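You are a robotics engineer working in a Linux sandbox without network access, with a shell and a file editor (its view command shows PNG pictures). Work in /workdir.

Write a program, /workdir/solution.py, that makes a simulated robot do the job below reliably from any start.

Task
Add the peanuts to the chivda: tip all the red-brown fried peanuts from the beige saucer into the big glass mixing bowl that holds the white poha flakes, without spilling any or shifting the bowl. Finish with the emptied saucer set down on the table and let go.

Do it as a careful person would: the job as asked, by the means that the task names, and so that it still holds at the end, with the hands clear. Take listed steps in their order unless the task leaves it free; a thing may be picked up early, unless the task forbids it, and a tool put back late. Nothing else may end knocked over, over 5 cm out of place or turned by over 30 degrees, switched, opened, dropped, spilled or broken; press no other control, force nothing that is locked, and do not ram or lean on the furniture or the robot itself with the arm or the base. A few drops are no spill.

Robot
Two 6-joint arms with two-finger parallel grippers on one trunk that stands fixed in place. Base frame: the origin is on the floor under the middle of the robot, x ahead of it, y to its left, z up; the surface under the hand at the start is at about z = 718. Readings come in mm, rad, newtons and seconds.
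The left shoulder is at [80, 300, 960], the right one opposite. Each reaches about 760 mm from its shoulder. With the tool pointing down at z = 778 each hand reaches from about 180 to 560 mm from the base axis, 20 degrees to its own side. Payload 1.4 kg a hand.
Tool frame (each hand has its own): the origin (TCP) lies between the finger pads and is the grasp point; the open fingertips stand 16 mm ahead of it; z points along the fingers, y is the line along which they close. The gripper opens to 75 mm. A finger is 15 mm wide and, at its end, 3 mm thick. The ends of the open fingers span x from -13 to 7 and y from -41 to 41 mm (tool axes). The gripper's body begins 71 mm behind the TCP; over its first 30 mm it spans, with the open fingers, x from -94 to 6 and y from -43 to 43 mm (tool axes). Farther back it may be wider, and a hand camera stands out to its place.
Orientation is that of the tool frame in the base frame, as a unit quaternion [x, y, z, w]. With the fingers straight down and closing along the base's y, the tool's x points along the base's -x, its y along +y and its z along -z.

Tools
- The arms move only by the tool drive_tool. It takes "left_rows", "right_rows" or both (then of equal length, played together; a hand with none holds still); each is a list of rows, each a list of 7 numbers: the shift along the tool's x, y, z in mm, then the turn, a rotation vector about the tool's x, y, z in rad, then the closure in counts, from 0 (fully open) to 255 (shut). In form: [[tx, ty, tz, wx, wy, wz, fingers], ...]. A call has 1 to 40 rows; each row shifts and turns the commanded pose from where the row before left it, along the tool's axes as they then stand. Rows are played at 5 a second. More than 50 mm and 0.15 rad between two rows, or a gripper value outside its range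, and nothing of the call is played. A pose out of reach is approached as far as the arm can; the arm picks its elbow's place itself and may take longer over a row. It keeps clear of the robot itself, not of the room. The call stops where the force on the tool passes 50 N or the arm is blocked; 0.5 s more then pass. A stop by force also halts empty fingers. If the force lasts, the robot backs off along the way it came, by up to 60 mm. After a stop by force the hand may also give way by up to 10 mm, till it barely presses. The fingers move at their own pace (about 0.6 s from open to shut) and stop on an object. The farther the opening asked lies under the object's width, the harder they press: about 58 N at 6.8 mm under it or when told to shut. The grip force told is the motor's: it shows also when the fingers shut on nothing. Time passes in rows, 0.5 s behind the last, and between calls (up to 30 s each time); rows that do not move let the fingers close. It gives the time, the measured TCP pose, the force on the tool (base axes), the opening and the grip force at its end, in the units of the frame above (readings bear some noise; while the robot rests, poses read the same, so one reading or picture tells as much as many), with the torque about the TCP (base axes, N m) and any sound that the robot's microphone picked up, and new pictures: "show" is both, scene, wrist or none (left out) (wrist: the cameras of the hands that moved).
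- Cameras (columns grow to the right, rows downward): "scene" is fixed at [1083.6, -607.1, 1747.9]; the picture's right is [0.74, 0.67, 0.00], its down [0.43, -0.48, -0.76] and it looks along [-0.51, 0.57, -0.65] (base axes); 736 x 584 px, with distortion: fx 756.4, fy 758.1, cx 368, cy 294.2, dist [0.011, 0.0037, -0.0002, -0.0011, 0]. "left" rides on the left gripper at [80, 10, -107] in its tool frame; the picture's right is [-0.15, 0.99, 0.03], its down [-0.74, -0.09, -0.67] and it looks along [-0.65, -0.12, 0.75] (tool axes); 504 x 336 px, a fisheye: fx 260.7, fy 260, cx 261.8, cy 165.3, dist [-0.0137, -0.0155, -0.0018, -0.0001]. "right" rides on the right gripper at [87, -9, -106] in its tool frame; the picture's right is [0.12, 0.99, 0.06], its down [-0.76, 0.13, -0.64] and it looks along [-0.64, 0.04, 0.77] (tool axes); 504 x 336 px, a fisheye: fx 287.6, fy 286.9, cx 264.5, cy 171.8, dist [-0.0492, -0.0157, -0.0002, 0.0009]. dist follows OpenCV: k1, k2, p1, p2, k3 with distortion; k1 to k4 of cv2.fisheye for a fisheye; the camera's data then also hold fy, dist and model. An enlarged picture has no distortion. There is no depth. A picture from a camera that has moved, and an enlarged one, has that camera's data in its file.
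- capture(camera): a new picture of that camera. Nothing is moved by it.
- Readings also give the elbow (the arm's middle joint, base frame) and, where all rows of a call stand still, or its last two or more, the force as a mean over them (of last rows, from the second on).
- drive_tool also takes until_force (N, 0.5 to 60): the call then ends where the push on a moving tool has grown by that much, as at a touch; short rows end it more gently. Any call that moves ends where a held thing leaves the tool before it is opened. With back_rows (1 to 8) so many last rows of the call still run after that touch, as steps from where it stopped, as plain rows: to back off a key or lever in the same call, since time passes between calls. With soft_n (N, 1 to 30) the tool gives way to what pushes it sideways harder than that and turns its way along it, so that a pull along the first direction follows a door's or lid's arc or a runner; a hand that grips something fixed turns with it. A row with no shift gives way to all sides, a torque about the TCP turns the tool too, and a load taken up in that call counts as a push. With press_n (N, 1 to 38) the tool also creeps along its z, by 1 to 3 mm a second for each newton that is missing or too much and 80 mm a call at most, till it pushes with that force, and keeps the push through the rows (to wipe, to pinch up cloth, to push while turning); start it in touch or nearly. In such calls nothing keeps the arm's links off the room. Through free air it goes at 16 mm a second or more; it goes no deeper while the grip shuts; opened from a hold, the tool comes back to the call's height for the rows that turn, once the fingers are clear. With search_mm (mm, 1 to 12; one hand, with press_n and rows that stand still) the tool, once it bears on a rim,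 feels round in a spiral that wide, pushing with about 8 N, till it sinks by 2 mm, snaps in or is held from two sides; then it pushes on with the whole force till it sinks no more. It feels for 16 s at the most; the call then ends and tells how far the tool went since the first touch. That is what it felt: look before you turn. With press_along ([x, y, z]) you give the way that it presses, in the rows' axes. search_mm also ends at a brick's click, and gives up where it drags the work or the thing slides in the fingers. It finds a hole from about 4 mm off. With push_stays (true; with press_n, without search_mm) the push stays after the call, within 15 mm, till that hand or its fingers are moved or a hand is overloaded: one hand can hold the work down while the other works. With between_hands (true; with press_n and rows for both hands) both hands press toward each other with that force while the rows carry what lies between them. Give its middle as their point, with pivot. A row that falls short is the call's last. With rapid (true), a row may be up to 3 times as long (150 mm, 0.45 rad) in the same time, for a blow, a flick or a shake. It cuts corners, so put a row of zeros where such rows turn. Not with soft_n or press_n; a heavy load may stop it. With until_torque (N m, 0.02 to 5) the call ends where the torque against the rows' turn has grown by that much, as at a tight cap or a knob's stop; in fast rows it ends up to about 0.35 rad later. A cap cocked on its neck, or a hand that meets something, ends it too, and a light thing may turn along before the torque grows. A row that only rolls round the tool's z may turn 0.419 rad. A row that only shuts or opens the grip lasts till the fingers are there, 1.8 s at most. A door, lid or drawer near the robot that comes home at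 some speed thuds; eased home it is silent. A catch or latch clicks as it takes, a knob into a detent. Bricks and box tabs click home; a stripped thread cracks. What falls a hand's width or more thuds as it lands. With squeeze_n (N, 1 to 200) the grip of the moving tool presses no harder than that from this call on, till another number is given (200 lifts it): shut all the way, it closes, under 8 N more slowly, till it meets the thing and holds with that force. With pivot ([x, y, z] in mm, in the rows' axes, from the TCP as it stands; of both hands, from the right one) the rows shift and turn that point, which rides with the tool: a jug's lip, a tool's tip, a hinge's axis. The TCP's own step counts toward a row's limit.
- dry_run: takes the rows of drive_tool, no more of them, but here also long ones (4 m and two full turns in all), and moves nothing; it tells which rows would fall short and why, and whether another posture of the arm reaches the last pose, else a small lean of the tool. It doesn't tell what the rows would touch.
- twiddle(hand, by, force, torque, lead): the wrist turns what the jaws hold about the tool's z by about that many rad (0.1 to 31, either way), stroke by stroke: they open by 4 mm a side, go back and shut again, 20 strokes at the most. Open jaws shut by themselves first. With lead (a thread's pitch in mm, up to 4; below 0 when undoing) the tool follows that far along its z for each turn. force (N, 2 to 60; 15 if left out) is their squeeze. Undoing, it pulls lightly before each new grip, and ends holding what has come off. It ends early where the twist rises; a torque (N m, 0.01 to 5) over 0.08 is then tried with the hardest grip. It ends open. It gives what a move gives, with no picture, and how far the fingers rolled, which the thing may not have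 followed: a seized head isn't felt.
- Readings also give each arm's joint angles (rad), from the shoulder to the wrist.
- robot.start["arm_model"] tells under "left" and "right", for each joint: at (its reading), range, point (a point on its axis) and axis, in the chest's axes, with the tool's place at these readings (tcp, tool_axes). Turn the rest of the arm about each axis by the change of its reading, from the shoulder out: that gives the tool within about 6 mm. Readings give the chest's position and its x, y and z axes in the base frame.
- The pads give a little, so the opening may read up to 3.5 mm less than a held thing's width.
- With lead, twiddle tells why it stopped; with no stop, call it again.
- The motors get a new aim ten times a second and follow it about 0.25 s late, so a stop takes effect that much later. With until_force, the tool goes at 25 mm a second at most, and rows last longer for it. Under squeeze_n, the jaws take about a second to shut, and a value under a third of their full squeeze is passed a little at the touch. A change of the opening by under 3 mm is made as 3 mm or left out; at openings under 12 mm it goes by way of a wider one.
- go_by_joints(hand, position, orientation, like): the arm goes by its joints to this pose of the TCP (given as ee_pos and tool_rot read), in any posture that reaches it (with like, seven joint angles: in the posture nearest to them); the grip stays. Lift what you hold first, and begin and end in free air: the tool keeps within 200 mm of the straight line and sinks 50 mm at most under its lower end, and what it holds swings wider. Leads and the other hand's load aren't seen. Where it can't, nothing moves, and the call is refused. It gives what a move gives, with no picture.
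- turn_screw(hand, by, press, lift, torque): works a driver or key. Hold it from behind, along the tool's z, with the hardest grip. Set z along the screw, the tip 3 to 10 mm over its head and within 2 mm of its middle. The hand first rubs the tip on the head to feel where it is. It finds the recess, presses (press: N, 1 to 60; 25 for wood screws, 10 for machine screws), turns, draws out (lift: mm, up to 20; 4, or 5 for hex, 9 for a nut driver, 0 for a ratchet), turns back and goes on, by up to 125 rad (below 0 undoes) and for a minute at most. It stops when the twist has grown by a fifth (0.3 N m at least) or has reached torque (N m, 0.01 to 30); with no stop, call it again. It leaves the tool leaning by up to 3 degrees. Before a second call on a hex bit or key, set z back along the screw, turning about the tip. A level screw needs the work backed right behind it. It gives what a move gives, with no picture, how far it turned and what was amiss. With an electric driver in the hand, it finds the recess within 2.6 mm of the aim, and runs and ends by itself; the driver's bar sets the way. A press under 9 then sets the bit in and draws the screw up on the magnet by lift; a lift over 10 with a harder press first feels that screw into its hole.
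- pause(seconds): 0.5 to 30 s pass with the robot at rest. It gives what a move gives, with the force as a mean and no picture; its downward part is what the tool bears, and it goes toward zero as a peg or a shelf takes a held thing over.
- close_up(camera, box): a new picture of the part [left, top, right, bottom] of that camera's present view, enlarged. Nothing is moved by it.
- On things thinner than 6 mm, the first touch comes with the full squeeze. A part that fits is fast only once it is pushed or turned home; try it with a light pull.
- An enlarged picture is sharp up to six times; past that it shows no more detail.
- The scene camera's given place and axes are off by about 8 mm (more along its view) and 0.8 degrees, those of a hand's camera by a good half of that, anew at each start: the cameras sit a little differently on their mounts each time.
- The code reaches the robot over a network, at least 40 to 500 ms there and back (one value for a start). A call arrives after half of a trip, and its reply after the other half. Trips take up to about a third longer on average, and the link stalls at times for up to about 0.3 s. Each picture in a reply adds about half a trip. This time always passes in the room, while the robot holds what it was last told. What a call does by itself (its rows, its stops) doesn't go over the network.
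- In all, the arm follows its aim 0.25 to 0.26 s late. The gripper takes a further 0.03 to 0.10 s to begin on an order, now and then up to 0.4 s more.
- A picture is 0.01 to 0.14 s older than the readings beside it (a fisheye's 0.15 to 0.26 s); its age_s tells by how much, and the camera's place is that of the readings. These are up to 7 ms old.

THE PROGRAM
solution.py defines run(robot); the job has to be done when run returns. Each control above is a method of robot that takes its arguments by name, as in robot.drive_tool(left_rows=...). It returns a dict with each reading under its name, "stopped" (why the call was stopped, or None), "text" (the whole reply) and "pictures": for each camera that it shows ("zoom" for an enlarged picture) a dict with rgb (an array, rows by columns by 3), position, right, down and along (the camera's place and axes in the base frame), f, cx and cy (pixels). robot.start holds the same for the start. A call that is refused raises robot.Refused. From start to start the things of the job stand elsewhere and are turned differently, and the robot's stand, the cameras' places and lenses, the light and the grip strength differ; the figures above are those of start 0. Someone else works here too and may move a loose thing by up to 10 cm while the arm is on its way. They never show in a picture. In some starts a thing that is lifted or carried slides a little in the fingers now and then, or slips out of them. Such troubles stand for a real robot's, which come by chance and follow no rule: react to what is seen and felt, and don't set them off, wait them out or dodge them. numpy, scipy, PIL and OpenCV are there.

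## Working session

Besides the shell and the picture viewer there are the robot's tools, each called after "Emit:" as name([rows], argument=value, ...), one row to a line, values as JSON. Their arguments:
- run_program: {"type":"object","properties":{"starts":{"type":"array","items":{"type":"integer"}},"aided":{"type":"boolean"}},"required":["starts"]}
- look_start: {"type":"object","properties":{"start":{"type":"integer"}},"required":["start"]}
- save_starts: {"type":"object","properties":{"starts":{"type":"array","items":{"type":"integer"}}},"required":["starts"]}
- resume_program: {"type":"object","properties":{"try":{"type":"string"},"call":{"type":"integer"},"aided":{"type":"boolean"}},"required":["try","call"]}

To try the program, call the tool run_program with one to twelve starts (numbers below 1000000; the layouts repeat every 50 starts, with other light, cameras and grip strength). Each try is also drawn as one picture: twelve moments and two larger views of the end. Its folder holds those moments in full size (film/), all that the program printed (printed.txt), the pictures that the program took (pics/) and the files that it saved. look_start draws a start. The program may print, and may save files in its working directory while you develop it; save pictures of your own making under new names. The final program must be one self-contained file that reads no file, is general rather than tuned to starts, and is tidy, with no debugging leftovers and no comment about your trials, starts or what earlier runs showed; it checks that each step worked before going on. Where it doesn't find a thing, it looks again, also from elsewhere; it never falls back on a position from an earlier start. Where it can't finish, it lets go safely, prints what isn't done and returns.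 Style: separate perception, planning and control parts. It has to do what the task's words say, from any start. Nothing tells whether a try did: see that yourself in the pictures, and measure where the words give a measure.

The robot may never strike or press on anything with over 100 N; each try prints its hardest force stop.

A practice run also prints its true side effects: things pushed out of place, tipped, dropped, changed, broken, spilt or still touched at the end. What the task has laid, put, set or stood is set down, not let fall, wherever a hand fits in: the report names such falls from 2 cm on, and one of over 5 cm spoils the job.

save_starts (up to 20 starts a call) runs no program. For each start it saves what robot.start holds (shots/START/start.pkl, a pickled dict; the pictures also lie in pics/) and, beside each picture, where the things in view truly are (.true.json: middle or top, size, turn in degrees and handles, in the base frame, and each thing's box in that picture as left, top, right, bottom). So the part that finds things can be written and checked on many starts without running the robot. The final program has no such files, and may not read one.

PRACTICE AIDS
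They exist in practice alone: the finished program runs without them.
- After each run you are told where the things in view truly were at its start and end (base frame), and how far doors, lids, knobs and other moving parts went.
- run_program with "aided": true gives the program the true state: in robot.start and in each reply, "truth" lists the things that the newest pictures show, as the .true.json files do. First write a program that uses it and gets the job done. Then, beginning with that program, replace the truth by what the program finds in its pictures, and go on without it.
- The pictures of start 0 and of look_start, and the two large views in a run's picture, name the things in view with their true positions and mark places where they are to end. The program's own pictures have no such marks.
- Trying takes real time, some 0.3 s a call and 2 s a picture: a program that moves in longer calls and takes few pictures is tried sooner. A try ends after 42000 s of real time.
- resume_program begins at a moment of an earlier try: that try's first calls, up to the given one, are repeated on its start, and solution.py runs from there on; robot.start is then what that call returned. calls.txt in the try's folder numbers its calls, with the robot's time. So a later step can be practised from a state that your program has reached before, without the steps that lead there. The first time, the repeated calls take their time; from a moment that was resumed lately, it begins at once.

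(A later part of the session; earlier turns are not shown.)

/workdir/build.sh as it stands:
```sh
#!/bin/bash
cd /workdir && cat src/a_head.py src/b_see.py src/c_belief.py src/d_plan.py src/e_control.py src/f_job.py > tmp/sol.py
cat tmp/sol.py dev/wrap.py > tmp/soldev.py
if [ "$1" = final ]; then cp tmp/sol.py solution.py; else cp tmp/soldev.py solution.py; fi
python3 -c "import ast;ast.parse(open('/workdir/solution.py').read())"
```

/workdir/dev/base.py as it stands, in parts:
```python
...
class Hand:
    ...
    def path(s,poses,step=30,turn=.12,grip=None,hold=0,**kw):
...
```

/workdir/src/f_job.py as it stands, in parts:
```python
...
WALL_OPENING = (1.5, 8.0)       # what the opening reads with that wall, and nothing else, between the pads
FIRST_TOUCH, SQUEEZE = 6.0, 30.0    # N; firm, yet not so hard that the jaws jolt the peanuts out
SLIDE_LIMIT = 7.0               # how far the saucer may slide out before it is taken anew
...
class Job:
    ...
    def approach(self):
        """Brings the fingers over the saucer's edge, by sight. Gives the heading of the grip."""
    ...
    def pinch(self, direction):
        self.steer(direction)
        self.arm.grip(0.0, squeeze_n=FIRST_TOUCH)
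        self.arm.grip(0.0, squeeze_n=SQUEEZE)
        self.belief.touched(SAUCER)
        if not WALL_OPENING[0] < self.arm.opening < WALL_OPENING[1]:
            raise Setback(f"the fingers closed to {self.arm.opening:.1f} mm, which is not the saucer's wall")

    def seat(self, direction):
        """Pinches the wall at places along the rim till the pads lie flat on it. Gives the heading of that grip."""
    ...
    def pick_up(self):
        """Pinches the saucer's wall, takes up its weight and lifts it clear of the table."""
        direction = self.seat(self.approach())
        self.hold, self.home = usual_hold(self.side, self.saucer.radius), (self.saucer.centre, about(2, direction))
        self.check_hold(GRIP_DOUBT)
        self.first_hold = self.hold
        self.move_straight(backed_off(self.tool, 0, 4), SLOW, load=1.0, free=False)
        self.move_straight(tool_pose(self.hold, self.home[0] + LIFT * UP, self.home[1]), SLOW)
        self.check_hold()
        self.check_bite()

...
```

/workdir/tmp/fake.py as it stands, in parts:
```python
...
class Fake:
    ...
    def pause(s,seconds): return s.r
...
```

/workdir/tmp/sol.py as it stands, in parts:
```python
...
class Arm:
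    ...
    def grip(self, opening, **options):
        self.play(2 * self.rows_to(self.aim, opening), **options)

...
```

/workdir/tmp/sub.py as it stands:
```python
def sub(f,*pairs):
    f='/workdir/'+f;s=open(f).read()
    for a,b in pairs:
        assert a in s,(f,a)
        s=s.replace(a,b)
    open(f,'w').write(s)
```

```bash
cd /workdir && python3 tmp/sm.py 043 041; grep -v "sees" runs/043_start101/printed.txt | cut -c1-230 | sed -n 8,70p
```

```text
* 043_start101 left -1 left -1 200.3 s ['Setback: the left arm was stopped: stopped in row 8 (left hand): the held thing left the tool; the commanded p']  area ['0.0']
   seat 5.2 5.2 4.0 5.5 4.5 5.0 4.0 off -8.8 5.1 -0.4 -10.0 1.8 3.8 -1.9
   in [-0.1  0.3 -0. ] rot [ 2.1  0.  -0. ] tilt 1.7 | bite 3 3 -1 -1 -1 -6 -8 -8 -8 -8 -8 -8 -8 -8 -4 | cx -5 -5 -2 -2 -2 1 4 4 5 5 3 3 3 7 8 | op 4.0
   lip (-11 -1 14) (-8 -1 2) (-6 -3 12) gap 28.0 hand 50.0 bowl SSLSSLLLL
* 043_start133 left -1 127.8 s   area ['0.0']
   seat 5.4 4.7 4.3 off -4.2 7.1 1.3
   in [-0.1  0.8  0.3] rot [ 2.6  2.  -2. ] tilt 3.3 | bite -0 -0 -2 -5 -6 -7 -1 -4 -4 -4 -4 -4 -2 | cx -7 -7 -9 -9 -8 -8 -7 -8 -8 -8 -8 -8 -5 | op 4.3
   lip (-7 -6 -0) (-7 -6 3) (-4 -8 17) gap 26.0 hand 37.0 bowl SSLLLL
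* 043_start149 left -1 132.7 s   area ['0.0']
   seat 5.1 5.7 4.2 off -0.8 -8.0 2.2
   in [-0.3  0.2  0.1] rot [ 0.6  1.1 -1.1] tilt 1.4 | bite -0 -2 0 -8 -2 -0 0 -5 -5 -4 -4 -8 -5 | cx -3 -3 -4 -4 -3 -3 -4 -4 -4 -4 -4 -4 -4 | op 4.2 3.9
   lip (-15 0 14) (-15 -4 4) (-11 -7 22) gap 22.0 hand 44.0 bowl SSLLLL
* 041_start0 left -1 113.3 s   area ['0.0']
   seat 3.8 off 1.1
   in [ 0.4 -0.1 -0.2] rot [ 1.9  0.4 -0.4] tilt 1.7 | bite -2 -2 -9 -10 -10 -10 -9 -9 -9 -10 -10 -10 -10 | cx -5 -5 -4 -6 -5 -5 -6 -6 -6 -4 -4 -3 -3 | op 3.8 3.5
   lip (-10 -10 15) (-3 -8 6) (2 -10 13) gap 31.0 hand 53.0 bowl SSLLLL
* 041_start13 left -1 123.6 s   area ['0.0']
   seat 5.3 4.6 3.8 off -8.0 7.0 1.7
   in [ 0.2 -0.  -0.3] rot [ 1.4  0.9 -0.9] tilt 1.5 | bite 4 4 1 -1 -4 -6 -6 -5 -5 -5 -5 -5 -8 | cx -6 -6 -2 -1 -3 -2 -2 -3 -3 -3 -3 -3 -0 | op 3.8 3.4
   lip (-12 -2 11) (-11 -1 2) (-8 -2 12) gap 31.0 hand 41.0 bowl SSLLLL
* 041_start18 left -1 left -1 left -1 308.9 s ['Setback: the saucer slid by 10 mm in the fingers', 'Setback: peanuts are left in the saucer']  area ['597.1', '0.0']
   seat 4.4 4.0 4.6 5.0 4.2 4.3 off 3.2 2.8 3.8 5.4 1.1 -1.2
   in [-0.9 -0.8 -0.5] rot [ 2.5  0.3 -0.3] tilt 2.3 | bite -1 -1 -11 -14 -3 -3 -6 -7 -7 -5 -5 -6 -6 -6 -6 -6 -6 2 2 2 2 2 1 1 4 1 0 -7 -6 -10 | cx -8 -8 -7 -3 -8 -8 -8 -8 -8 -7 -7 -7 -7 -7 -7 -7 -7 -6 -6 -6 -6 -6 -8 -6 -8 -6 -6 -6 -0 4 | op 4.0 3.8 4.2 4.1 4.3
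   lip (-13 -4 4) (-7 -4 3) (-5 -8 11) (-10 0 -1) (-7 -2 13) gap 27.0 hand 30.0 bowl SSLSSLLLLSSLLLL
* 041_start2 left -1 left -1 192.6 s ['Setback: the left arm was stopped: stopped in row 6 (left hand): the held thing left the tool; the commanded p']  area ['0.0']
   seat 5.4 4.0 5.4 4.0 off -8.3 2.3 -8.8 2.3
   in [ 0.2 -1.2 -0.4] rot [ 2.8  1.9 -1.9] tilt 3.8 | bite 1 1 2 2 -4 -5 -5 -5 -6 -6 -6 -8 -7 -9 -18 | cx -7 -7 -7 -8 -4 -4 -4 -4 -4 -4 -4 -2 -2 -2 1 | op 4.0 3.6 3.4 3.1
   lip (-11 -2 16) (-10 -1 4) (-6 -7 14) gap 29.0 hand 44.0 bowl SSLSSLLLL
* 041_start20 left -1 121.5 s   area ['0.0']
   seat 5.3 4.0 off 6.5 0.3
   in [-0.3 -0.2 -0.3] rot [ 3.3 -0.9  0.9] tilt 3.3 | bite -5 -5 -9 -7 -7 -8 -8 -8 -7 -7 -7 -10 -9 | cx -7 -7 -7 -6 -6 -4 2 2 3 3 3 6 7 | op 4.0 3.6
   lip (-5 -3 13) (-10 -2 1) (-9 -3 11) gap 30.0 hand 49.0 bowl SSLLLL
* 041_start26 left -1 121.3 s   area ['0.0']
   seat 4.6 4.2 off -3.6 -1.4
   in [ 0.7 -1.3 -0.7] rot [ 2.4 -0.   0. ] tilt 2.0 | bite 2 3 3 5 5 1 3 4 4 1 1 -2 -2 | cx -5 -5 -5 -6 -6 -6 -4 -5 -1 -6 -6 -4 -4 | op 4.2 4.0
   lip (-13 -4 13) (-13 -1 10) (-6 -2 19) gap 24.0 hand 39.0 bowl SSLLLL
[  9  17.4] == approach left -1 zero [ 0.2 -0.1 -0.3  0.7 -0.4 -2.1] cam [ 5.9 -2.7 -0.2] F [ 0.5 -0.7 -0.8 -1.5  1.6  0.3]
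[ 10  19.2] grip 15.0 15.0 0.2
[ 11  23.8] move l err [-0.4  0.3  0.9] dq [ 0.1 -0.3  0.3 -0.3  0.2  0.1] q [-25.  -9. 136.  14.  26. -60.] W 2.40 f [2.8, -2.3, 1.1] op 15.0
[ 12  25.6] move l err [-0.6 -1.1  0.8] dq [-0.3 -0.3  0.3 -0.5 -0.1 -0.1] q [-26.  -4. 142.   3.  25. -60.] W 2.40 f [0.0, 0.8, 2.3] op 15.0
[ 14  29.8] move l err [ 0.1  0.2 -1.2] dq [ 0.   0.3 -0.2  0.3 -0.1  0. ] q [-28.  10. 144. -14.  24. -61.] W 2.40 f [-0.2, 1.4, 1.3] op 15.0
[ 16  32.8] move l err [0.1 0.6 0.2] dq [ 0.1 -0.1 -0.   0.1  0.2  0.2] q [-30.  19. 141. -21.  23. -62.] W 2.40 f [-2.7, 2.1, 1.6] op 15.0
[ 18  35.1] grip 0.0 5.8 8.6
[ 19  36.1] grip 0.0 5.2 26.5
[ 19  36.1] seat 5.2 step -7.5 off -8.8
[ 20  37.2] grip 15.0 15.2 0.1
[ 22  40.0] move l err [ 0.5 -0.2  0.4] dq [-0.1 -0.2 -0.   0.1 -0.4 -0.1] q [-27.  22. 134. -13.  30. -52.] W 2.40 f [-3.2, 0.0, 2.0] op 15.2
[ 24  41.6] move l err [ 0.2  0.1 -0.4] dq [ 0.   0.1  0.1 -0.3  0.1 -0. ] q [-26.  23. 134. -13.  31. -51.] W 2.40 f [-2.9, -0.4, 0.9] op 15.2
[ 26  43.9] grip 0.0 5.5 7.6
[ 27  44.9] grip 0.0 5.2 26.9
[ 27  44.9] seat 5.2 step -6.8 off 5.1
[ 28  46.1] grip 15.0 15.2 0.0
[ 30  48.5] move l err [-0.1  0.3 -0. ] dq [ 0.1  0.1 -0.1  0.2  0.3  0.2] q [-24.  25. 127.  -5.  36. -43.] W 2.40 f [-2.5, -0.7, 1.6] op 15.2
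[ 32  50.8] grip 0.0 4.5 7.3
[ 33  51.8] grip 0.0 4.0 26.6
[ 33  51.8] seat 4.0 step 0.0 off -0.4
[ 34  51.8] hold bite [3.  1.9] cx -4.9 rot [ 2.1  0.  -0. ] op 4.0 tilt 1.7 true 2 err [-2.8 -1.2 -3.7] 
[ 35  54.9] move l err [-1.4  1.  -2.1] dq [-0.   0.3 -0.3  1.  -0.1  0.3] q [-24.  25. 127.  -3.  35. -43.] W 2.40 f [0.9, 0.4, -3.7] op 4.0
[ 36  56.9] move l err [ -3.9   5.9 -10.8] dq [ 0.2  1.   0.3  1.1 -1.2  0.1] q [-25.  23. 125.   3.  33. -43.] W 4.20 f [-0.9, 0.6, -7.1] op 4.0
[ 37  56.9] hold bite [3.  1.9] cx -4.9 rot [ 2.1  0.  -0. ] op 4.0 tilt 2.6 true 2 err [-3.1 -2.9 -2.1] 
[ 37  56.9] == line_up left -1 zero [-0.1  0.3  0.4 -0.4 -1.1 -4.8] cam [ 6.  -3.  -0.2] F [-0.5 -1.3 -1.9 -1.   0.7 -0.7]
Setback: the left arm was stopped: stopped in row 8 (left hand): the held thing left the tool; the commanded pose is now the measured one
[ 38  59.3] == let_go left -1 zero [-0.1  0.3  0.4 -0.4 -1.1 -4.8] cam [ 6.  -3.  -0.2] F [-0.5 -1.3 -1.9 -1.   0.7 -0.7]
[ 39  60.5] grip 15.0 15.0 0.0
[ 40  64.3] move l err [ 0.8 -1.2  0.8] dq [-0.1 -0.1  0.3 -0.8  0.2 -0.4] q [-18.   2. 108.  34.  34. -47.] W 4.21 f [-0.2, -0.2, -1.0] op 15.0
[ 41  66.3] move l err [-1.8  0.3 -0.3] dq [-0.1 -0.1  0.   0.4 -0.   0.3] q [-18.   2.  97.  46.  34. -47.] W 4.21 f [-5.2, 0.9, -4.2] op 15.0
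[ 42  67.7] grip 75.0 75.0 0.0
[ 42  67.7] == prepare left -1 zero [-0.1  0.3  0.4 -0.4 -1.1 -4.8] cam [ 6.  -3.  -0.2] F [ 0.5  0.4 -4.6  4.5 -0.8  0.9]
[ 42  67.7] == survey left -1 zero [-0.1  0.3  0.4 -0.4 -1.1 -4.8] cam [ 6.  -3.  -0.2] F [ 0.5  0.4 -4.6  4.5 -0.8  0.9]
[ 45  71.9] move l err [-1.3  0.6  3.3] dq [-0.1 -0.1 -0.7  0.7 -0.2  0.2] q [-15.  37.  40.  72.   1.   5.] W 4.20 f [-1.4, 0.3, -1.2] op 75.0
[ 47  75.6] move l err [ 3.3  1.4 -0.2] dq [ 0.4  0.3 -0.4  0.  -0.3  0.1] q [-43.  33.  71.  71.   1.   5.] W 4.20 f [4.0, -2.8, 0.9] op 75.0
[ 48  75.6] == approach left -1 zero [-0.2  0.2  0.4 -0.4 -0.9 -4.7] cam [ 5.8 -2.9 -0.4] F [-0.6 -0.3 -0.2  1.5  1.4 -0.2]
[ 49  79.3] grip 15.0 15.0 0.0
[ 50  83.9] move l err [ 0.4 -1.6  0.3] dq [-0.2  0.2 -0.  -0.4  0.2 -0.1] q [-18.  -7. 135.  17.  32. -49.] W 4.20 f [0.8, -0.9, -0.4] op 15.0
[ 51  85.7] move l err [ 0.1 -0.7  0.7] dq [-0.1  0.  -0.2  0.2  0.  -0.1] q [-18.  -2. 140.   6.  32. -50.] W 4.20 f [-0.3, -0.3, 1.5] op 15.0
[ 53  89.7] move l err [-1.5  0.2 -0.9] dq [-0.  -0.   0.2 -0.1  0.  -0.1] q [-20.  11. 144. -11.  30. -52.] W 4.20 f [-0.2, 1.8, 1.6] op 15.0
[ 55  91.2] move l err [-0.7  0.5 -0.6] dq [ 0.1  0.   0.2 -0.1  0.1  0.1] q [-21.  11. 144. -11.  31. -52.] W 4.20 f [-2.1, 0.1, -1.2] op 15.0
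[ 57  94.0] move l err [ 0.2  0.9 -0. ] dq [ 0.2  0.  -0.1  0.2  0.2  0.2] q [-23.  18. 141. -17.  29. -54.] W 4.20 f [-1.0, 2.3, 1.3] op 15.0
[ 59  96.3] grip 0.0 5.5 6.2
[ 60  97.3] grip 0.0 5.5 27.7
[ 60  97.3] seat 5.5 step -11.2 off -10.0
[ 61  98.5] grip 15.0 15.5 0.1
[ 63 101.7] move l err [-0.9 -1.3  0.2] dq [-0.3 -0.2  0.4 -0.6 -0.2 -0.3] q [-20.  24. 130.  -4.  37. -39.] W 4.20 f [-3.6, -0.5, 0.4] op 15.5
[ 65 103.2] move l err [-0.6 -1.4  0. ] dq [-0.3 -0.1  0.1 -0.2 -0.3 -0.1] q [-20.  24. 130.  -3.  37. -39.] W 4.20 f [-2.8, -0.9, 0.0] op 15.5
[ 67 105.7] grip 0.0 4.5 7.4
[ 68 106.7] grip 0.0 4.5 27.5
[ 68 106.7] seat 4.5 step 3.0 off 1.8
[ 69 107.9] grip 15.0 15.5 0.1
[ 71 109.9] move l err [ 0.5  0.5 -0.5] dq [ 0.   0.1 -0.3  0.5 -0.1  0.1] q [-20.  22. 133.  -7.  35. -44.] W 4.20 f [2.4, -0.3, -1.8] op 15.5
[ 73 111.4] move l err [1.  0.1 1.1] dq [ 0.2  0.1 -0.2  0.   0.4  0. ] q [-20.  22. 133.  -8.  36. -44.] W 4.20 f [3.1, 0.3, -0.5] op 15.5
[ 75 113.7] grip 0.0 5.5 8.6
[ 76 114.7] grip 0.0 5.0 27.0
[ 76 114.7] seat 5.0 step -6.0 off 3.8
[ 77 115.7] grip 15.0 15.0 0.1
[ 79 117.9] move l err [-1.   0.2  0.4] dq [-0.  -0.2  0.1  0.3  0.   0.1] q [-19.  25. 128.  -1.  38. -37.] W 4.20 f [-4.9, 1.1, 1.7] op 15.0
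[ 81 119.5] move l err [0.9 0.1 0.6] dq [ 0.1 -0.  -0.1  0.   0.1  0.2] q [-19.  25. 128.  -1.  38. -37.] W 4.20 f [-4.0, -0.4, 2.1] op 15.0
[ 83 121.8] grip 0.0 4.2 6.7
[ 84 122.8] grip 0.0 4.0 27.4
[ 84 122.8] seat 4.0 step 0.0 off -1.9
```

```bash
cd /workdir && for f in runs/0[2-4]*/printed.txt; do d=$(basename $(dirname $f)); w=$(grep -o " W [0-9.]*" $f | sed -n '/2.40/!p' | head -3 | tail -1); b=$(grep -o "hold bite \[ *[-0-9.]*" $f | head -1 | grep -o "[-0-9.]*$"); g=$(grep "grip 0.0" $f | tail -1 | awk '{print $NF}'); s=$(grep -o "row [0-9]* (.* hand): the held thing left" $f | awk '{print $2}' | tr '\n' ' '); [ -n "$w" ] && echo "$d $w bite $b g $g out: $s"; done | column -c 200
```

```text
bash: column: command not found
```

```bash
cd /workdir && for f in runs/0[1-4]*/printed.txt; do d=$(basename $(dirname $f)); w=$(grep -o " W [0-9.]*" $f | sed -n '/2.40/!p' | head -3 | tail -1); b=$(grep -o "hold bite \[ *[-0-9.]*" $f | head -1 | grep -o "[-0-9.]*$"); g=$(grep "grip 0.0" $f | tail -1 | awk '{print $(NF-1), $NF}'); s=$(grep -o "row [0-9]* (.* hand): the held thing left" $f | awk '{print $2}' | tr '\n' ' '); [ -n "$w" ] && echo "$d $w b $b g $g out: $s"; done | paste - - 
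```

```text
010_start0  W 2.30 b  g 3.5 58.0 out: 	010_start23  W 2.30 b  g 5.0 57.1 out: 
011_start0  W 2.30 b  g 3.8 57.5 out: 	011_start23  W 2.30 b  g 5.0 57.3 out: 
011_start34  W 2.30 b  g 5.0 55.0 out: 	011_start39  W 2.30 b  g 5.1 57.1 out: 
018_start0  W 2.67 b -2.5 g 3.5 57.9 out: 	018_start15  W 1.77 b 2.6 g 4.6 56.8 out: 
018_start2  W 2.43 b 7.9 g 4.9 58.2 out: 	018_start23  W 2.32 b 2.3 g 5.0 56.8 out: 
019_start0  W 2.80 b -6.5 g 3.5 18.3 out: 	019_start15  W 1.80 b -0.6 g 4.8 21.5 out: 
019_start2  W 2.19 b 4.6 g 5.2 16.9 out: 	019_start23  W 2.18 b 1.6 g 5.0 21.8 out: 
020_start10  W 2.31 b -3.5 g 4.0 28.4 out: 	020_start13  W 1.99 b -1.8 g 4.2 31.5 out: 14 9 11 
020_start17  W 1.63 b -2. g 3.7 26.7 out: 	020_start18  W 2.26 b 0.5 g 4.4 26.3 out: 16 
020_start19  W 3.75 b -4.6 g 4.8 29.0 out: 	020_start2  W 2.16 b 3.6 g 5.0 26.9 out: 
020_start20  W 2.81 b -4.5 g 5.0 26.7 out: 	020_start22  W 1.84 b 5.2 g 4.2 25.8 out: 
020_start23  W 2.30 b 0.5 g 5.0 27.3 out: 	020_start26  W 1.71 b 8.3 g 5.0 30.3 out: 
020_start27  W 3.01 b 0.5 g 5.3 27.9 out: 	020_start6  W 2.50 b 0.5 g 5.0 28.2 out: 
034_start0  W 2.57 b 6.2 g 4.5 27.6 out: 14 	034_start13  W 2.66 b 13.3 g 5.3 31.0 out: 
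034_start15  W 2.15 b 6.3 g 4.6 27.7 out: 15 	034_start18  W 1.91 b 9.5 g 5.0 25.9 out: 
034_start20  W 3.01 b 13. g 5.3 27.0 out: 	034_start23  W 2.23 b 12.6 g 5.6 27.5 out: 
035_start0  W 2.51 b 8.1 g 4.2 57.8 out: 	035_start13  W 2.44 b 10.8 g 6.5 6.2 out: 
035_start15  W 1.79 b 6. g 4.8 57.1 out: 	035_start18  W 2.10 b 8.8 g 4.7 54.8 out: 
035_start2  W 2.59 b 8.6 g 5.2 58.3 out: 	035_start23  W 2.27 b 8.6 g 5.0 57.6 out: 
039_start0  W 2.63 b -1.1 g 3.8 27.8 out: 	039_start13  W 2.56 b 4.4 g 4.2 30.8 out: 
039_start15  W 1.86 b -1.2 g 4.3 27.4 out: 	039_start18  W 2.37 b 5.7 g 4.2 25.9 out: 
039_start2  W 2.52 b 5. g 4.1 27.0 out: 	039_start23  W 2.66 b 6.2 g 4.3 26.8 out: 
041_start0  W 2.56 b -2.1 g 3.8 27.4 out: 	041_start13  W 2.42 b 4. g 3.8 30.3 out: 
041_start18  W 2.12 b -1.4 g 4.3 25.5 out: 	041_start2  W 2.43 b 1.1 g 4.0 28.3 out: 6 
041_start20  W 2.91 b -4.8 g 4.0 26.5 out: 	041_start26  W 1.64 b 2.4 g 4.2 30.5 out: 
043_start101  W 4.21 b 3. g 4.0 27.4 out: 8 	043_start133  W 3.24 b -0. g 4.3 25.8 out: 
043_start149  W 2.39 b -0.4 g 4.2 27.9 out: 	
```

```bash
cd /workdir && python3 - <<'E'
import sys;sys.path.insert(0,'tmp')
from sub import sub
sub('src/f_job.py',
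("FIRST_TOUCH, SQUEEZE = 6.0, 30.0    # N; firm, yet not so hard that the jaws jolt the peanuts out","FIRST_TOUCH, FEELING, SQUEEZE = 6.0, 30.0, 200.0    # N; built up in steps, so that the jaws do not jolt the peanuts out"),
("""        self.arm.grip(0.0, squeeze_n=SQUEEZE)
        self.belief.touched""","""        self.arm.grip(0.0, squeeze_n=FEELING)
        self.belief.touched"""),
("""        direction = self.seat(self.approach())
""","""        direction = self.seat(self.approach())
        self.arm.grip(0.0, squeeze_n=SQUEEZE)
"""))
E
./build.sh
```

```text
(no output)
```

Emit:
run_program(starts=[101,2,13,18,0,20,15,23], aided=true)

```text
start 101: the program ran to its end; ended at 330 s after 199 calls; force stops 0; side effects: spilled 16 ml or g; spilled 16 ml, and the words allow no drop; something was spilt; picture: runs/044_start101/film.png
truly, at the start (base frame, mm): saucer of fried peanuts middle [370.0, -30.0, 815.0], turned -177.0 degrees; glass mixing bowl middle [700.0, 130.0, 871.0], turned -63.0 degrees; spoon middle [562.0, -281.0, 810.0], turned 3.0 degrees; saucer of chana dal middle [533.0, 453.0, 812.0], turned -58.0 degrees; teaspoon middle [604.0, -369.0, 807.0], turned -24.0 degrees; flowered plate middle [658.0, -121.0, 813.0], turned -59.0 degrees; round wooden board middle [690.0, 170.0, 814.0], turned -87.0 degrees; napkin middle [635.0, -520.0, 802.0], its own corners [[522.0, -419.0, 801.0], [523.0, -426.0, 802.0], [530.0, -424.0, 803.0], [534.0, -420.0, 805.0]], 26% lying open; steel snack bowl middle [498.0, 620.0, 822.0], turned -122.0 degrees; openwork place mat middle [712.0, 174.0, 801.0], turned -87.0 degrees; salt cup middle [784.0, -353.0, 812.0], turned -142.0 degrees; chilli cup middle [783.0, -207.0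, 812.0], turned -102.0 degrees; artificial fir tree middle [808.0, 344.0, 886.0], turned -87.0 degrees; steel snack bowl middle [629.0, 636.0, 822.0], turned -124.0 degrees
truly, at the end (base frame, mm): saucer of fried peanuts middle [384.0, 116.0, 815.0], turned -109.0 degrees; glass mixing bowl middle [700.0, 130.0, 871.0], turned -63.0 degrees; saucer of chana dal middle [533.0, 453.0, 812.0], turned -58.0 degrees; steel snack bowl middle [498.0, 620.0, 822.0], turned -122.0 degrees; spoon middle [562.0, -281.0, 810.0], turned 3.0 degrees; teaspoon middle [604.0, -369.0, 807.0], turned -24.0 degrees; kitchen scale tare button middle [450.0, 741.0, 821.0], slid to -0.0 (shut 0.0, open 2.0)
truly, parts that move: kitchen scale tare button slides from 0 (shut) to 2 (open) mm: -0 at the start, -0 to -0 on the way, -0 at the end
                                                                                                                                                                                                                                                                                                                                                                                                                                                                                                                                                                                                                                                                                                                                                                                                                                                                                                                                                                                                                                                                                                                                                                                                                                                                                                                                                                                                                                                                                                                                                                                                                 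                                                                                                                                                                                                                                                                                                                                                                                                                                                                                                                                                                                                                                                                                                                                                                                                                                                                                                                                                                         end 330.1

start 2: the program ran to its end; ended at 138 s after 73 calls; force stops 0; side effects: none; picture: runs/044_start2/film.png
truly, at the start (base frame, mm): saucer of fried peanuts middle [357.0, -258.0, 785.0], turned -173.0 degrees; glass mixing bowl middle [724.0, 80.0, 837.0], turned 111.0 degrees; spoon middle [553.0, -328.0, 780.0], turned -27.0 degrees; saucer of chana dal middle [612.0, 375.0, 782.0], turned -55.0 degrees; teaspoon middle [576.0, -427.0, 779.0], turned 7.0 degrees; flowered plate middle [639.0, -190.0, 783.0], turned -66.0 degrees; steel snack bowl middle [581.0, 526.0, 792.0], turned -146.0 degrees; napkin middle [574.0, -552.0, 773.0], its own corners [[482.0, -448.0, 772.0], [482.0, -454.0, 773.0], [489.0, -452.0, 774.0], [492.0, -450.0, 776.0]], 26% lying open; salt cup middle [706.0, -424.0, 783.0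], turned -54.0 degrees; steel snack bowl middle [713.0, 478.0, 792.0], turned -51.0 degrees; kitchen scale tare button middle [552.0, 644.0, 790.0], slid to -0.0 (shut 0.0, open 2.0); round wooden board middle [701.0, 71.0, 784.0], turned -94.0 degrees; chilli cup middle [799.0, -333.0, 783.0], turned -76.0 degrees; openwork place mat middle [722.0, 73.0, 772.0], turned -94.0 degrees; artificial spider plant middle [794.0, -138.0, 868.0], turned -94.0 degrees; artificial fir tree middle [828.0, 218.0, 856.0], turned -94.0 degrees
truly, at the end (base frame, mm): saucer of fried peanuts middle [362.0, -250.0, 785.0], turned -169.0 degrees; glass mixing bowl middle [724.0, 80.0, 837.0], turned 111.0 degrees; saucer of chana dal middle [612.0, 375.0, 782.0], turned -55.0 degrees
truly, parts that move: kitchen scale tare button slides from 0 (shut) to 2 (open) mm: -0 at the start, -0 to -0 on the way, -0 at the end
                                                                                                                                                                                                                                                                                                                                                                                                                                                                                                                                                                                                                                                                                                                                                                                                                                                                                                                                                                                                                                                                                                                                                                                                                                                                                                                                                                                                                                                                                                                              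                                                                                                                                                                                                                                                                                                                                                                                                                                                                                                                                                                                                                                                                                                                                                                                                                                                                                                                                                                                                                                                            end 138.2

start 13: the program ran to its end; ended at 126 s after 72 calls; force stops 0; side effects: none; picture: runs/044_start13/film.png
truly, at the start (base frame, mm): saucer of fried peanuts middle [371.0, -83.0, 753.0], turned 67.0 degrees; glass mixing bowl middle [682.0, 178.0, 804.0], turned -29.0 degrees; saucer of chana dal middle [538.0, 457.0, 750.0], turned -90.0 degrees; spoon middle [586.0, -247.0, 748.0], turned 1.0 degrees; teaspoon middle [621.0, -316.0, 746.0], turned 18.0 degrees; napkin middle [627.0, -439.0, 741.0], its own corners [[524.0, -352.0, 740.0], [525.0, -358.0, 741.0], [531.0, -356.0, 742.0], [534.0, -353.0, 744.0]], 26% lying open; steel snack bowl middle [447.0, 577.0, 760.0], turned -99.0 degrees; round wooden board middle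 [660.0, 177.0, 752.0], turned -85.0 degrees; openwork place mat middle [680.0, 181.0, 740.0], turned -85.0 degrees; flowered plate middle [638.0, -83.0, 751.0], turned -57.0 degrees; salt cup middle [723.0, -225.0, 750.0], turned -59.0 degrees; artificial fir tree middle [762.0, 335.0, 823.0], turned -85.0 degrees; steel snack bowl middle [621.0, 581.0, 760.0], turned -63.0 degrees; kitchen scale tare button middle [409.0, 688.0, 758.0], slid to -0.0 (shut 0.0, open 2.0); turmeric cup middle [782.0, -347.0, 750.0], turned -141.0 degrees; chilli cup middle [758.0, -157.0, 750.0], turned -37.0 degrees
truly, at the end (base frame, mm): saucer of fried peanuts middle [372.0, -80.0, 753.0], turned 64.0 degrees; glass mixing bowl middle [682.0, 178.0, 804.0], turned -29.0 degrees; saucer of chana dal middle [538.0, 457.0, 750.0], turned -90.0 degrees; steel snack bowl middle [447.0, 577.0, 760.0], turned -99.0 degrees
truly, parts that move: kitchen scale tare button slides from 0 (shut) to 2 (open) mm: -0 at the start, -0 to -0 on the way, -0 at the end
                                                                                                                                                                                                                                                                                                                                                                                                                                                                                                                                                                                                                                                                                                                                                                                                                                                                                                                                                                                                                                                                                                                                                                                                                                                                                                                                                                                    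                                                                                                                                                                                                                                                                                                                                                                                                                                                                                                                                                                                                                                                                                                                                                                                                                                                                                                                                                                                                                                                                                                                                                                                                      end 125.9

start 18: the program ran to its end; ended at 124 s after 65 calls; force stops 0; side effects: none; picture: runs/044_start18/film.png
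truly, at the start (base frame, mm): saucer of fried peanuts middle [332.0, -89.0, 823.0], turned 111.0 degrees; glass mixing bowl middle [715.0, 70.0, 879.0], turned -84.0 degrees; saucer of chana dal middle [569.0, 387.0, 819.0], turned -63.0 degrees; spoon middle [566.0, -357.0, 817.0], turned -30.0 degrees; steel snack bowl middle [536.0, 532.0, 830.0], turned -39.0 degrees; flowered plate middle [661.0, -200.0, 820.0], turned -61.0 degrees; teaspoon middle [647.0, -464.0, 816.0], turned 6.0 degrees; napkin middle [621.0, -596.0, 810.0], its own corners [[514.0, -491.0, 808.0], [514.0, -498.0, 810.0], [521.0, -496.0, 811.0], [525.0, -493.0, 812.0]], 26% lying open; round wooden board middle [706.0, 87.0, 821.0], turned -89.0 degrees; kitchen scale tare button middle [519.0, 661.0, 828.0], slid to -0.0 (shut 0.0, open 2.0); steel snack bowl middle [709.0, 525.0, 830.0], turned -46.0 degrees; salt cup middle [772.0, -426.0, 820.0], turned -126.0 degrees; openwork place mat middle [729.0, 90.0, 809.0], turned -89.0 degrees; chilli cup middle [823.0, -320.0, 820.0], turned -121.0 degrees; artificial fir tree middle [831.0, 255.0, 898.0], turned -89.0 degrees; artificial spider plant middle [824.0, -132.0, 907.0], turned -89.0 degrees
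truly, at the end (base frame, mm): saucer of fried peanuts middle [334.0, -83.0, 823.0], turned 108.0 degrees; glass mixing bowl middle [715.0, 70.0, 879.0], turned -84.0 degrees; saucer of chana dal middle [569.0, 387.0, 819.0], turned -63.0 degrees; spoon middle [566.0, -357.0, 817.0], turned -30.0 degrees; steel snack bowl middle [536.0, 532.0, 830.0], turned -39.0 degrees; teaspoon middle [647.0, -464.0, 816.0], turned 6.0 degrees
truly, parts that move: kitchen scale tare button slides from 0 (shut) to 2 (open) mm: -0 at the start, -0 to -0 on the way, -0 at the end
                                                                                                                                                                                                                                                                                                                                                                                                                                                                                                                                                                                                                                                                                                                                                                                                                                                                                                                                                                                                                                                                                                                                                                                                                                                                                                                                                                                                                                                                                                                                                                                                                                                                                                                                                                                                                                                                                             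                                                                                                                                                                                                                                                                                                                                                                                                                                                                                                                                                                                                                                                                                             end 123.5

start 0: the program ran to its end; ended at 173 s after 85 calls; force stops 0; side effects: none; picture: runs/044_start0/film.png
truly, at the start (base frame, mm): saucer of fried peanuts middle [370.0, 54.0, 731.0], turned 52.0 degrees; glass mixing bowl middle [672.0, 216.0, 781.0], turned 95.0 degrees; teaspoon middle [600.0, -271.0, 724.0], turned 2.0 degrees; spoon middle [587.0, -186.0, 726.0], turned -14.0 degrees; saucer of chana dal middle [549.0, 499.0, 728.0], turned -84.0 degrees; napkin middle [667.0, -407.0, 720.0], its own corners [[560.0, -324.0, 718.0], [561.0, -330.0, 720.0], [567.0, -327.0, 721.0], [570.0, -324.0, 722.0]], 26% lying open; round wooden board middle [677.0, 216.0, 730.0], turned -83.0 degrees; steel snack bowl middle [449.0, 614.0, 738.0], turned -131.0 degrees; openwork place mat middle [697.0, 221.0, 719.0], turned -83.0 degrees; flowered plate middle [664.0, -47.0, 729.0], turned -55.0 degrees; artificial fir tree middle [773.0, 380.0, 796.0], turned -83.0 degrees; salt cup middle [781.0, -255.0, 729.0], turned -53.0 degrees; steel snack bowl middle [625.0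, 630.0, 738.0], turned -50.0 degrees; turmeric cup middle [806.0, -333.0, 729.0], turned -102.0 degrees
truly, at the end (base frame, mm): saucer of fried peanuts middle [366.0, 65.0, 731.0], turned 48.0 degrees; glass mixing bowl middle [672.0, 216.0, 781.0], turned 95.0 degrees; steel snack bowl middle [449.0, 614.0, 738.0], turned -131.0 degrees; saucer of chana dal middle [549.0, 499.0, 728.0], turned -84.0 degrees
                                                                                                                                                                                                                                                                                                                                                                                                                                                                                                                                                                                                                                                                                                                                                                                                                                                                                                                                                                                                                                                                                                                                                                                                                                                                                                                                                                                                                                                                                                                                                                                                                                                                                                                                                                                                                                                                                                                                                                                                                                                       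                                                                                                                                                                                                                                                                                                                                                                                                                                                                                                                                   end 173.2

start 20: the program ran to its end; ended at 121 s after 62 calls; force stops 0; side effects: none; picture: runs/044_start20/film.png
truly, at the start (base frame, mm): saucer of fried peanuts middle [380.0, -49.0, 784.0], turned 164.0 degrees; glass mixing bowl middle [677.0, 19.0, 836.0], turned 68.0 degrees; saucer of chana dal middle [546.0, 335.0, 781.0], turned -47.0 degrees; spoon middle [497.0, -379.0, 778.0], turned -25.0 degrees; teaspoon middle [478.0, -440.0, 777.0], turned -22.0 degrees; flowered plate middle [595.0, -216.0, 781.0], turned -66.0 degrees; steel snack bowl middle [520.0, 496.0, 791.0], turned -103.0 degrees; salt cup middle [641.0, -376.0, 781.0], turned -140.0 degrees; napkin middle [528.0, -580.0, 772.0], its own corners [[436.0, -475.0, 770.0], [435.0, -481.0, 772.0], [443.0, -479.0, 772.0], [446.0, -477.0, 774.0]], 26% lying open; steel snack bowl middle [658.0, 474.0, 791.0], turned -148.0 degrees; kitchen scale tare button middle [529.0, 614.0, 788.0], slid to -0.0 (shut 0.0, open 2.0); chilli cup middle [750.0, -302.0, 781.0], turned -95.0 degrees; turmeric cup middle [690.0, -508.0, 781.0], turned -131.0 degrees; round wooden board middle [659.0, 47.0, 783.0], turned -94.0 degrees; artificial spider plant middle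 [752.0, -165.0, 863.0], turned -94.0 degrees; openwork place mat middle [680.0, 48.0, 771.0], turned -94.0 degrees
truly, at the end (base frame, mm): saucer of fried peanuts middle [374.0, -40.0, 784.0], turned 163.0 degrees; glass mixing bowl middle [677.0, 19.0, 836.0], turned 68.0 degrees; saucer of chana dal middle [546.0, 335.0, 781.0], turned -47.0 degrees; spoon middle [497.0, -379.0, 778.0], turned -25.0 degrees; teaspoon middle [478.0, -440.0, 777.0], turned -22.0 degrees; steel snack bowl middle [520.0, 496.0, 791.0], turned -103.0 degrees; flowered plate middle [595.0, -216.0, 781.0], turned -66.0 degrees; salt cup middle [641.0, -376.0, 781.0], turned -140.0 degrees; napkin middle [528.0, -580.0, 772.0], its own corners [[436.0, -475.0, 770.0], [435.0, -481.0, 772.0], [443.0, -479.0, 772.0], [446.0, -477.0, 774.0]], 26% lying open
truly, parts that move: kitchen scale tare button slides from 0 (shut) to 2 (open) mm: -0 at the start, -0 to -0 on the way, -0 at the end
                                                                                                                                                                                                                                                                                                                                                                                                                                                                                                                                                                                                                                                                                                                                                                                                                                                                                                                                                                                                                                                                                                                                                                                                                                                                                                                                                                                                                                                            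                                                                                                                                                                                                                                                                                                                                                                                                                                                                                                                                                                                                                                                                                                                                                                                                                                                                                                                                                                                                                                                                                                                              end 121.3

start 15: the program ran to its end; ended at 121 s after 61 calls; force stops 0; side effects: none; picture: runs/044_start15/film.png
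truly, at the start (base frame, mm): saucer of fried peanuts middle [338.0, -68.0, 783.0], turned -7.0 degrees; glass mixing bowl middle [726.0, 164.0, 835.0], turned -142.0 degrees; saucer of chana dal middle [560.0, 437.0, 780.0], turned -85.0 degrees; spoon middle [606.0, -281.0, 778.0], turned 22.0 degrees; teaspoon middle [667.0, -337.0, 776.0], turned 1.0 degrees; napkin middle [669.0, -474.0, 771.0], its own corners [[563.0, -384.0, 770.0], [563.0, -390.0, 771.0], [570.0, -388.0, 772.0], [573.0, -385.0, 773.0]], 26% lying open; round wooden board middle [703.0, 162.0, 782.0], turned -85.0 degrees; steel snack bowl middle [530.0, 611.0, 790.0], turned -135.0 degrees; flowered plate middle [680.0, -106.0, 781.0], turned -57.0 degrees; steel snack bowl middle [647.0, 558.0, 790.0], turned -95.0 degrees; openwork place mat middle [723.0, 166.0, 770.0], turned -85.0 degrees; artificial fir tree middle [807.0, 325.0, 852.0], turned -85.0 degrees; chilli cup middle [789.0, -209.0, 780.0], turned -102.0 degrees; salt cup middle [802.0, -321.0, 780.0], turned -130.0 degrees; kitchen scale tare button middle [496.0, 723.0, 788.0], slid to -0.0 (shut 0.0, open 2.0)
truly, at the end (base frame, mm): saucer of fried peanuts middle [337.0, -65.0, 783.0], turned -7.0 degrees; glass mixing bowl middle [726.0, 164.0, 835.0], turned -142.0 degrees; saucer of chana dal middle [560.0, 437.0, 780.0], turned -85.0 degrees
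truly, parts that move: kitchen scale tare button slides from 0 (shut) to 2 (open) mm: -0 at the start, -0 to -0 on the way, -0 at the end
                                                                                                                                                                                                                                                                                                                                                                                                                                                                                                                                                                                                                                                                                                                                                                                                                                                                                                                                                                                                                                                                                                                                                                                                                                                                                                                                                                                                                                                                                                                                                                                                                                                                                                                                                                                                                                                                                                                                                                                                                                                                                                                                                                                                                                                                                                                                                     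                                                                                                                                                                                                                                     end 120.8

start 23: the program ran to its end; ended at 209 s after 118 calls; force stops 0; side effects: none; picture: runs/044_start23/film.png
truly, at the start (base frame, mm): saucer of fried peanuts middle [332.0, -46.0, 840.0], turned 147.0 degrees; glass mixing bowl middle [688.0, 68.0, 897.0], turned 97.0 degrees; saucer of chana dal middle [583.0, 417.0, 837.0], turned -55.0 degrees; teaspoon middle [554.0, -448.0, 833.0], turned -1.0 degrees; spoon middle [605.0, -386.0, 834.0], turned 2.0 degrees; flowered plate middle [631.0, -187.0, 838.0], turned -64.0 degrees; steel snack bowl middle [505.0, 544.0, 848.0], turned -79.0 degrees; napkin middle [575.0, -579.0, 827.0], its own corners [[473.0, -470.0, 826.0], [472.0, -477.0, 827.0], [480.0, -475.0, 828.0], [484.0, -472.0, 830.0]], 26% lying open; salt cup middle [735.0, -333.0, 837.0], turned -90.0 degrees; round wooden board middle [687.0, 97.0, 839.0], turned -92.0 degrees; steel snack bowl middle [696.0, 522.0, 848.0], turned -94.0 degrees; openwork place mat middle [710.0, 99.0, 826.0], turned -92.0 degrees; chilli cup middle [793.0, -273.0, 837.0], turned -109.0 degrees; artificial fir tree middle [818.0, 259.0, 917.0], turned -92.0 degrees; artificial spider plant middle [796.0, -125.0, 927.0], turned -92.0 degrees
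truly, at the end (base frame, mm): saucer of fried peanuts middle [344.0, -24.0, 840.0], turned 129.0 degrees; glass mixing bowl middle [688.0, 68.0, 897.0], turned 97.0 degrees; teaspoon middle [554.0, -448.0, 833.0], turned -1.0 degrees; saucer of chana dal middle [583.0, 417.0, 837.0], turned -55.0 degrees; spoon middle [605.0, -386.0, 834.0], turned 2.0 degrees; flowered plate middle [631.0, -187.0, 838.0], turned -64.0 degrees; napkin middle [575.0, -579.0, 827.0], its own corners [[473.0, -470.0, 826.0], [472.0, -477.0, 827.0], [480.0, -475.0, 828.0], [484.0, -472.0, 830.0]], 26% lying open
                                                                                                                                                                                                                                                                                                                                                                                                                                                                                                                                                                                                                                                                                                                                                                                                                                                                                                                                                                                                                                                                                                                                                                                                                                                                                                                                                                                                                                                                                                                                                                                                                                                                                                                                                                                                                                                                   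                                                                                                                                                                                                                                                                                                                                                                                                                                                                                                                                                                                                                                                                                                                       end 209.0
```

```bash
cd /workdir; python3 tmp/sm.py 044 -
```

```text
* 044_start0 left -1 left -1 173.2 s ['Setback: the saucer slid by 10 mm in the fingers']  area ['0.0']
   seat 4.2 3.5 off 1.1 -1.7
   in [ 2.2  0.6 -0.2] rot [ 1.8  0.2 -0.2] tilt 1.7 | bite -1 -6 -12 -18 -4 -4 -9 -14 -14 -14 -18 -18 -18 -20 -19 -19 -20 | cx -4 -5 -4 -3 -3 -3 -6 -3 -3 -3 1 1 1 2 2 2 4 | op 3.8 3.5 3.1 2.8
* 044_start101 left -1 left -1 left -1 left -1 330.1 s ['Setback: the saucer slid by 12 mm in the fingers', 'Setback: the saucer slid by 10 mm in the fingers', 'Setback: the left arm was stopped: stopped in row 10 (left hand): the held thing left the tool; the commanded ']  area ['0.0']
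   seat 5.5 4.2 5.5 5.0 4.0 5.5 4.8 5.5 4.0 4.2 off -7.6 2.5 -8.8 4.3 -0.1 -8.7 3.6 7.9 1.2 0.3
   in [ 0.2 -0.2  0.4] rot [ 2.1  1.  -1. ] tilt 2.5 | bite -0 -0 -10 -17 1 1 -8 -7 2 2 1 1 -4 -4 -6 -6 -6 -6 -6 -6 -7 -9 -9 | cx -5 -5 -5 -2 -5 -5 -5 -5 -5 -5 -6 -6 -6 -6 -4 -4 -5 -6 -6 -6 -5 -6 -6 | op 4.0 3.8
* 044_start13 left -1 125.9 s   area ['0.0']
   seat 5.3 4.6 3.8 off -6.9 7.1 1.6
   in [-0.4 -0.6  0.9] rot [ 2.4  0.1 -0.1] tilt 2.2 | bite -0 -0 -2 -10 -5 -1 0 0 0 0 0 -3 -3 | cx -4 -4 -3 -4 -4 -5 -2 -2 -2 -2 -2 -1 -1 | op 3.8 3.4
* 044_start15 left -1 120.8 s   area ['0.0']
   seat 4.1 off 2.4
   in [-0.3 -1.   0. ] rot [ 2.3 -0.2  0.2] tilt 2.6 | bite -2 -2 -5 -6 -4 -5 -4 -5 -5 -5 -5 -6 -5 | cx -2 -2 -4 -3 -4 -3 -1 -4 -4 -4 -4 -1 -3 | op 3.8 3.6
* 044_start18 left -1 123.5 s   area ['0.0']
   seat 4.7 4.0 off 3.5 2.0
   in [ 0.4 -0.3 -0.6] rot [ 2.3  0.  -0. ] tilt 2.3 | bite -0 -0 -7 -7 -7 -7 -7 -7 -7 -7 -7 -9 -9 | cx -7 -7 -5 -5 -5 -5 -5 -5 -5 -5 -5 -3 -3 | op 3.8 3.6 3.5
* 044_start2 left -1 138.2 s   area ['0.0']
   seat 5.2 5.0 3.8 off -8.1 10.0 2.7
   in [-0.1 -0.1  0.6] rot [ 2.7  1.2 -1.2] tilt 3.0 | bite -1 -3 -3 -2 -0 -1 -1 -1 -1 -1 -1 -2 -5 | cx -6 -7 -7 -6 -4 -3 -3 -3 -0 -0 -0 0 1 | op 3.6 3.4 3.2
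* 044_start20 left -1 121.3 s   area ['0.0']
   seat 5.3 4.0 off 7.1 2.0
   in [-0.6  0.2 -0.4] rot [ 2.6 -1.1  1.1] tilt 2.7 | bite -4 -7 -8 -8 -10 -10 -10 -10 -11 -11 -11 -11 -14 | cx -7 -7 -6 -7 -5 -5 -5 -5 -5 -5 -5 -5 -3 | op 3.6 3.3
* 044_start23 left -1 left -1 209.0 s ['Setback: the left arm was stopped: stopped in row 8 (left hand): the held thing left the tool; the commanded p']  area ['0.0']
   seat 5.3 5.3 4.0 5.0 4.3 4.6 4.0 off -4.1 8.2 3.0 5.7 1.4 -0.6 0.9
   in [-0.3  0.6 -0.1] rot [ 2.   0.8 -0.8] tilt 1.9 | bite 4 2 -4 -0 -5 -10 -12 -12 -12 -10 -10 -9 -9 -10 -12 | cx -6 -6 -7 -5 -4 -5 -6 -6 -4 -2 -2 0 0 4 4 | op 4.0 3.6
```

```bash
cd /workdir && python3 tmp/sm.py 039 034 - | grep -v "seat off"
```

```text
* 039_start0 left -1 149.8 s   area ['0.0']
   seat 4.5 4.2 3.8 off 3.8 -0.3 -1.6
   in [ 1.6 -0.1  0.3] rot [ 2.1  0.6 -0.6] tilt 1.9 | bite -1 -1 -1 -1 -4 -2 -3 -6 -8 -8 -7 -7 -9 -14 | cx -4 -4 -4 -4 -2 -4 -2 -1 2 2 3 3 7 10 | op 3.8 3.5
* 039_start13 left -1 142.9 s   area ['0.0']
   seat 5.3 4.2 4.2 off -10.0 3.0 0.4
   in [-1.2  0.2 -1.3] rot [ 2.5  1.1 -1.1] tilt 2.6 | bite 4 4 4 4 6 4 4 4 3 1 1 0 0 2 | cx -6 -6 -6 -6 -6 -6 -6 -6 -7 -8 -8 -6 -6 -3 | op 4.2 3.8
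* 039_start15 left -1 162.9 s   area ['0.0']
   seat 4.8 4.3 4.3 4.3 4.3 off -2.8 4.8 1.8 0.9 2.5
   in [-0.2 -0.5 -0.5] rot [ 2.3  3.4 -3.4] tilt 5.2 | bite -1 1 1 -3 -3 -1 -2 -1 -0 -0 1 1 -1 -1 | cx -8 -7 -7 -5 -5 -5 -6 -6 -5 -5 -6 -6 -0 -0 | op 4.3 3.8 4.1 3.6
* 039_start18 left -1 164.0 s   area ['0.0']
   seat 4.6 4.4 4.3 4.2 4.2 off 1.8 -0.7 4.3 0.6 1.6
   in [-0.3  0.1 -0.8] rot [ 1.6  0.8 -0.8] tilt 1.7 | bite 6 6 6 6 2 2 2 2 2 -1 -1 -1 -4 -6 | cx -6 -6 -6 -6 -4 -4 -4 -4 -4 -1 -1 -1 4 2 | op 4.2 4.1 4.0 3.8
* 039_start2 left -1 168.5 s   area ['0.0']
   seat 5.4 4.3 4.3 4.1 off -9.0 2.5 3.4 1.4
   in [-0.8 -1.4  1. ] rot [ 2.  2. -2.] tilt 3.6 | bite 5 6 6 -4 -4 -8 -8 -8 -8 -8 -10 -8 -10 -13 | cx -7 -8 -8 -3 -2 -3 -3 -3 0 0 3 3 7 7 | op 4.1 3.6 3.4
* 039_start23 left -1 156.7 s   area ['0.0']
   seat 5.6 5.0 5.3 4.3 off -6.0 6.2 9.1 1.5
   in [-0.9 -0.3 -0.2] rot [ 2.4  1.1 -1.1] tilt 2.5 | bite 6 6 6 6 10 6 6 2 2 2 2 2 -3 -6 | cx -7 -7 -7 -5 -5 -5 -5 -3 -3 -3 -3 -3 2 4 | op 4.3 4.0
* 034_start0 left -1 left -1 184.2 s ['Setback: the left arm was stopped: stopped in row 14 (left hand): the held thing left the tool; the commanded ']  area ['0.0']
   in [-0.8  0.3  0.5] rot [ 2.7  0.7 -0.7] tilt 2.7 | bite 6 6 7 7 3 2 2 4 5 0 1 -2 -2 -2 1 -2 | cx -7 -7 -6 -6 -3 -5 -5 -6 -6 -1 -2 -1 -1 -1 -2 2 | op 4.9 4.5 4.2 3.8 3.5
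* 034_start13 left -1 126.5 s   area ['0.0']
   in [ 0.5 -1.1  1.5] rot [ 2.6 -0.   0. ] tilt 2.9 | bite 13 13 13 10 5 4 4 4 3 3 -0 -3 -2 -7 | cx -7 -7 -7 -5 -5 -1 -1 -1 -0 3 6 5 7 8 | op 5.3 4.9 4.6 3.8 3.4
* 034_start15 left -1 left -1 left -1 323.1 s ['Setback: the left arm was stopped: stopped in row 15 (left hand): the held thing left the tool; the commanded ', 'Setback: peanuts are left in the saucer']  area ['56.66', '0.0']
   in [0.7 0.1 0.8] rot [ 2.7  2.8 -2.8] tilt 4.2 | bite 6 6 9 9 9 9 9 6 6 6 5 4 3 3 1 -3 8 8 8 4 4 4 4 4 4 4 4 4 4 4 | cx -8 -8 -6 -6 -6 -5 -5 -2 0 2 4 5 6 8 10 11 -7 -7 -7 -1 -1 -1 -1 -1 -1 -1 -1 -1 -1 -1 | op 5.3 5.5 5.0 4.8 4.6 4.3 3.8
* 034_start18 left -1 135.1 s   area ['0.0']
   in [-0.8 -2.   1.5] rot [ 2.5  1.3 -1.3] tilt 3.1 | bite 10 10 9 8 8 8 8 8 8 8 8 8 8 3 | cx -9 -9 -9 -10 -8 -8 -8 -8 -6 -6 -6 -6 -3 1 | op 5.0 4.8 4.4 3.8
* 034_start20 right 1 133.7 s   area ['0.0']
   in [ 3.9 -0.1  0.7] rot [-2.8  0.3  0.3] tilt 2.9 | bite 13 12 9 8 9 4 4 8 8 8 8 8 6 4 | cx -6 -4 -5 -3 -3 -3 -3 -2 -2 -2 -2 -2 -2 2 | op 5.3 4.6 4.0
* 034_start23 left -1 136.7 s   area ['0.0']
   in [ 0.4 -0.8  1.2] rot [ 2.3  0.9 -0.9] tilt 2.6 | bite 13 13 14 12 14 8 8 9 9 9 9 9 6 9 | cx -7 -6 -7 -5 -8 -8 -8 -7 -7 -7 -7 -7 -4 -4 | op 5.6 5.3
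```

```bash
cd /workdir && cat runs/042_start149/calls.txt | sed -n 30,72p | tr '\n' ';'; cat > solution.py <<'E'
def run(robot):
    r = robot.pause(seconds=0.5)
E
```

```text
30 48.1 s capture;31 51.0 s drive_tool;32 51.1 s capture;33 53.6 s drive_tool;34 54.6 s drive_tool;35 54.8 s capture;36 57.8 s drive_tool;37 60.0 s drive_tool;38 60.1 s capture;39 65.5 s drive_tool;40 65.7 s capture;41 68.6 s drive_tool;42 68.7 s capture;43 72.3 s drive_tool;44 72.4 s capture;45 74.4 s drive_tool;46 74.5 s capture;47 79.6 s drive_tool;48 79.7 s capture;49 83.5 s drive_tool;50 83.6 s capture;51 87.6 s drive_tool;52 87.7 s capture;53 91.1 s drive_tool;54 91.2 s capture;55 95.0 s drive_tool;56 97.1 s pause;57 97.2 s capture;58 106.0 s drive_tool;59 109.4 s drive_tool;60 109.6 s capture;61 115.0 s drive_tool;62 115.1 s capture;63 117.7 s drive_tool;64 120.5 s drive_tool;65 122.2 s drive_tool;66 126.0 s drive_tool;67 128.0 s drive_tool;68 129.4 s drive_tool;69 134.3 s drive_tool;70 134.4 s capture;71 138.4 s drive_tool;
```

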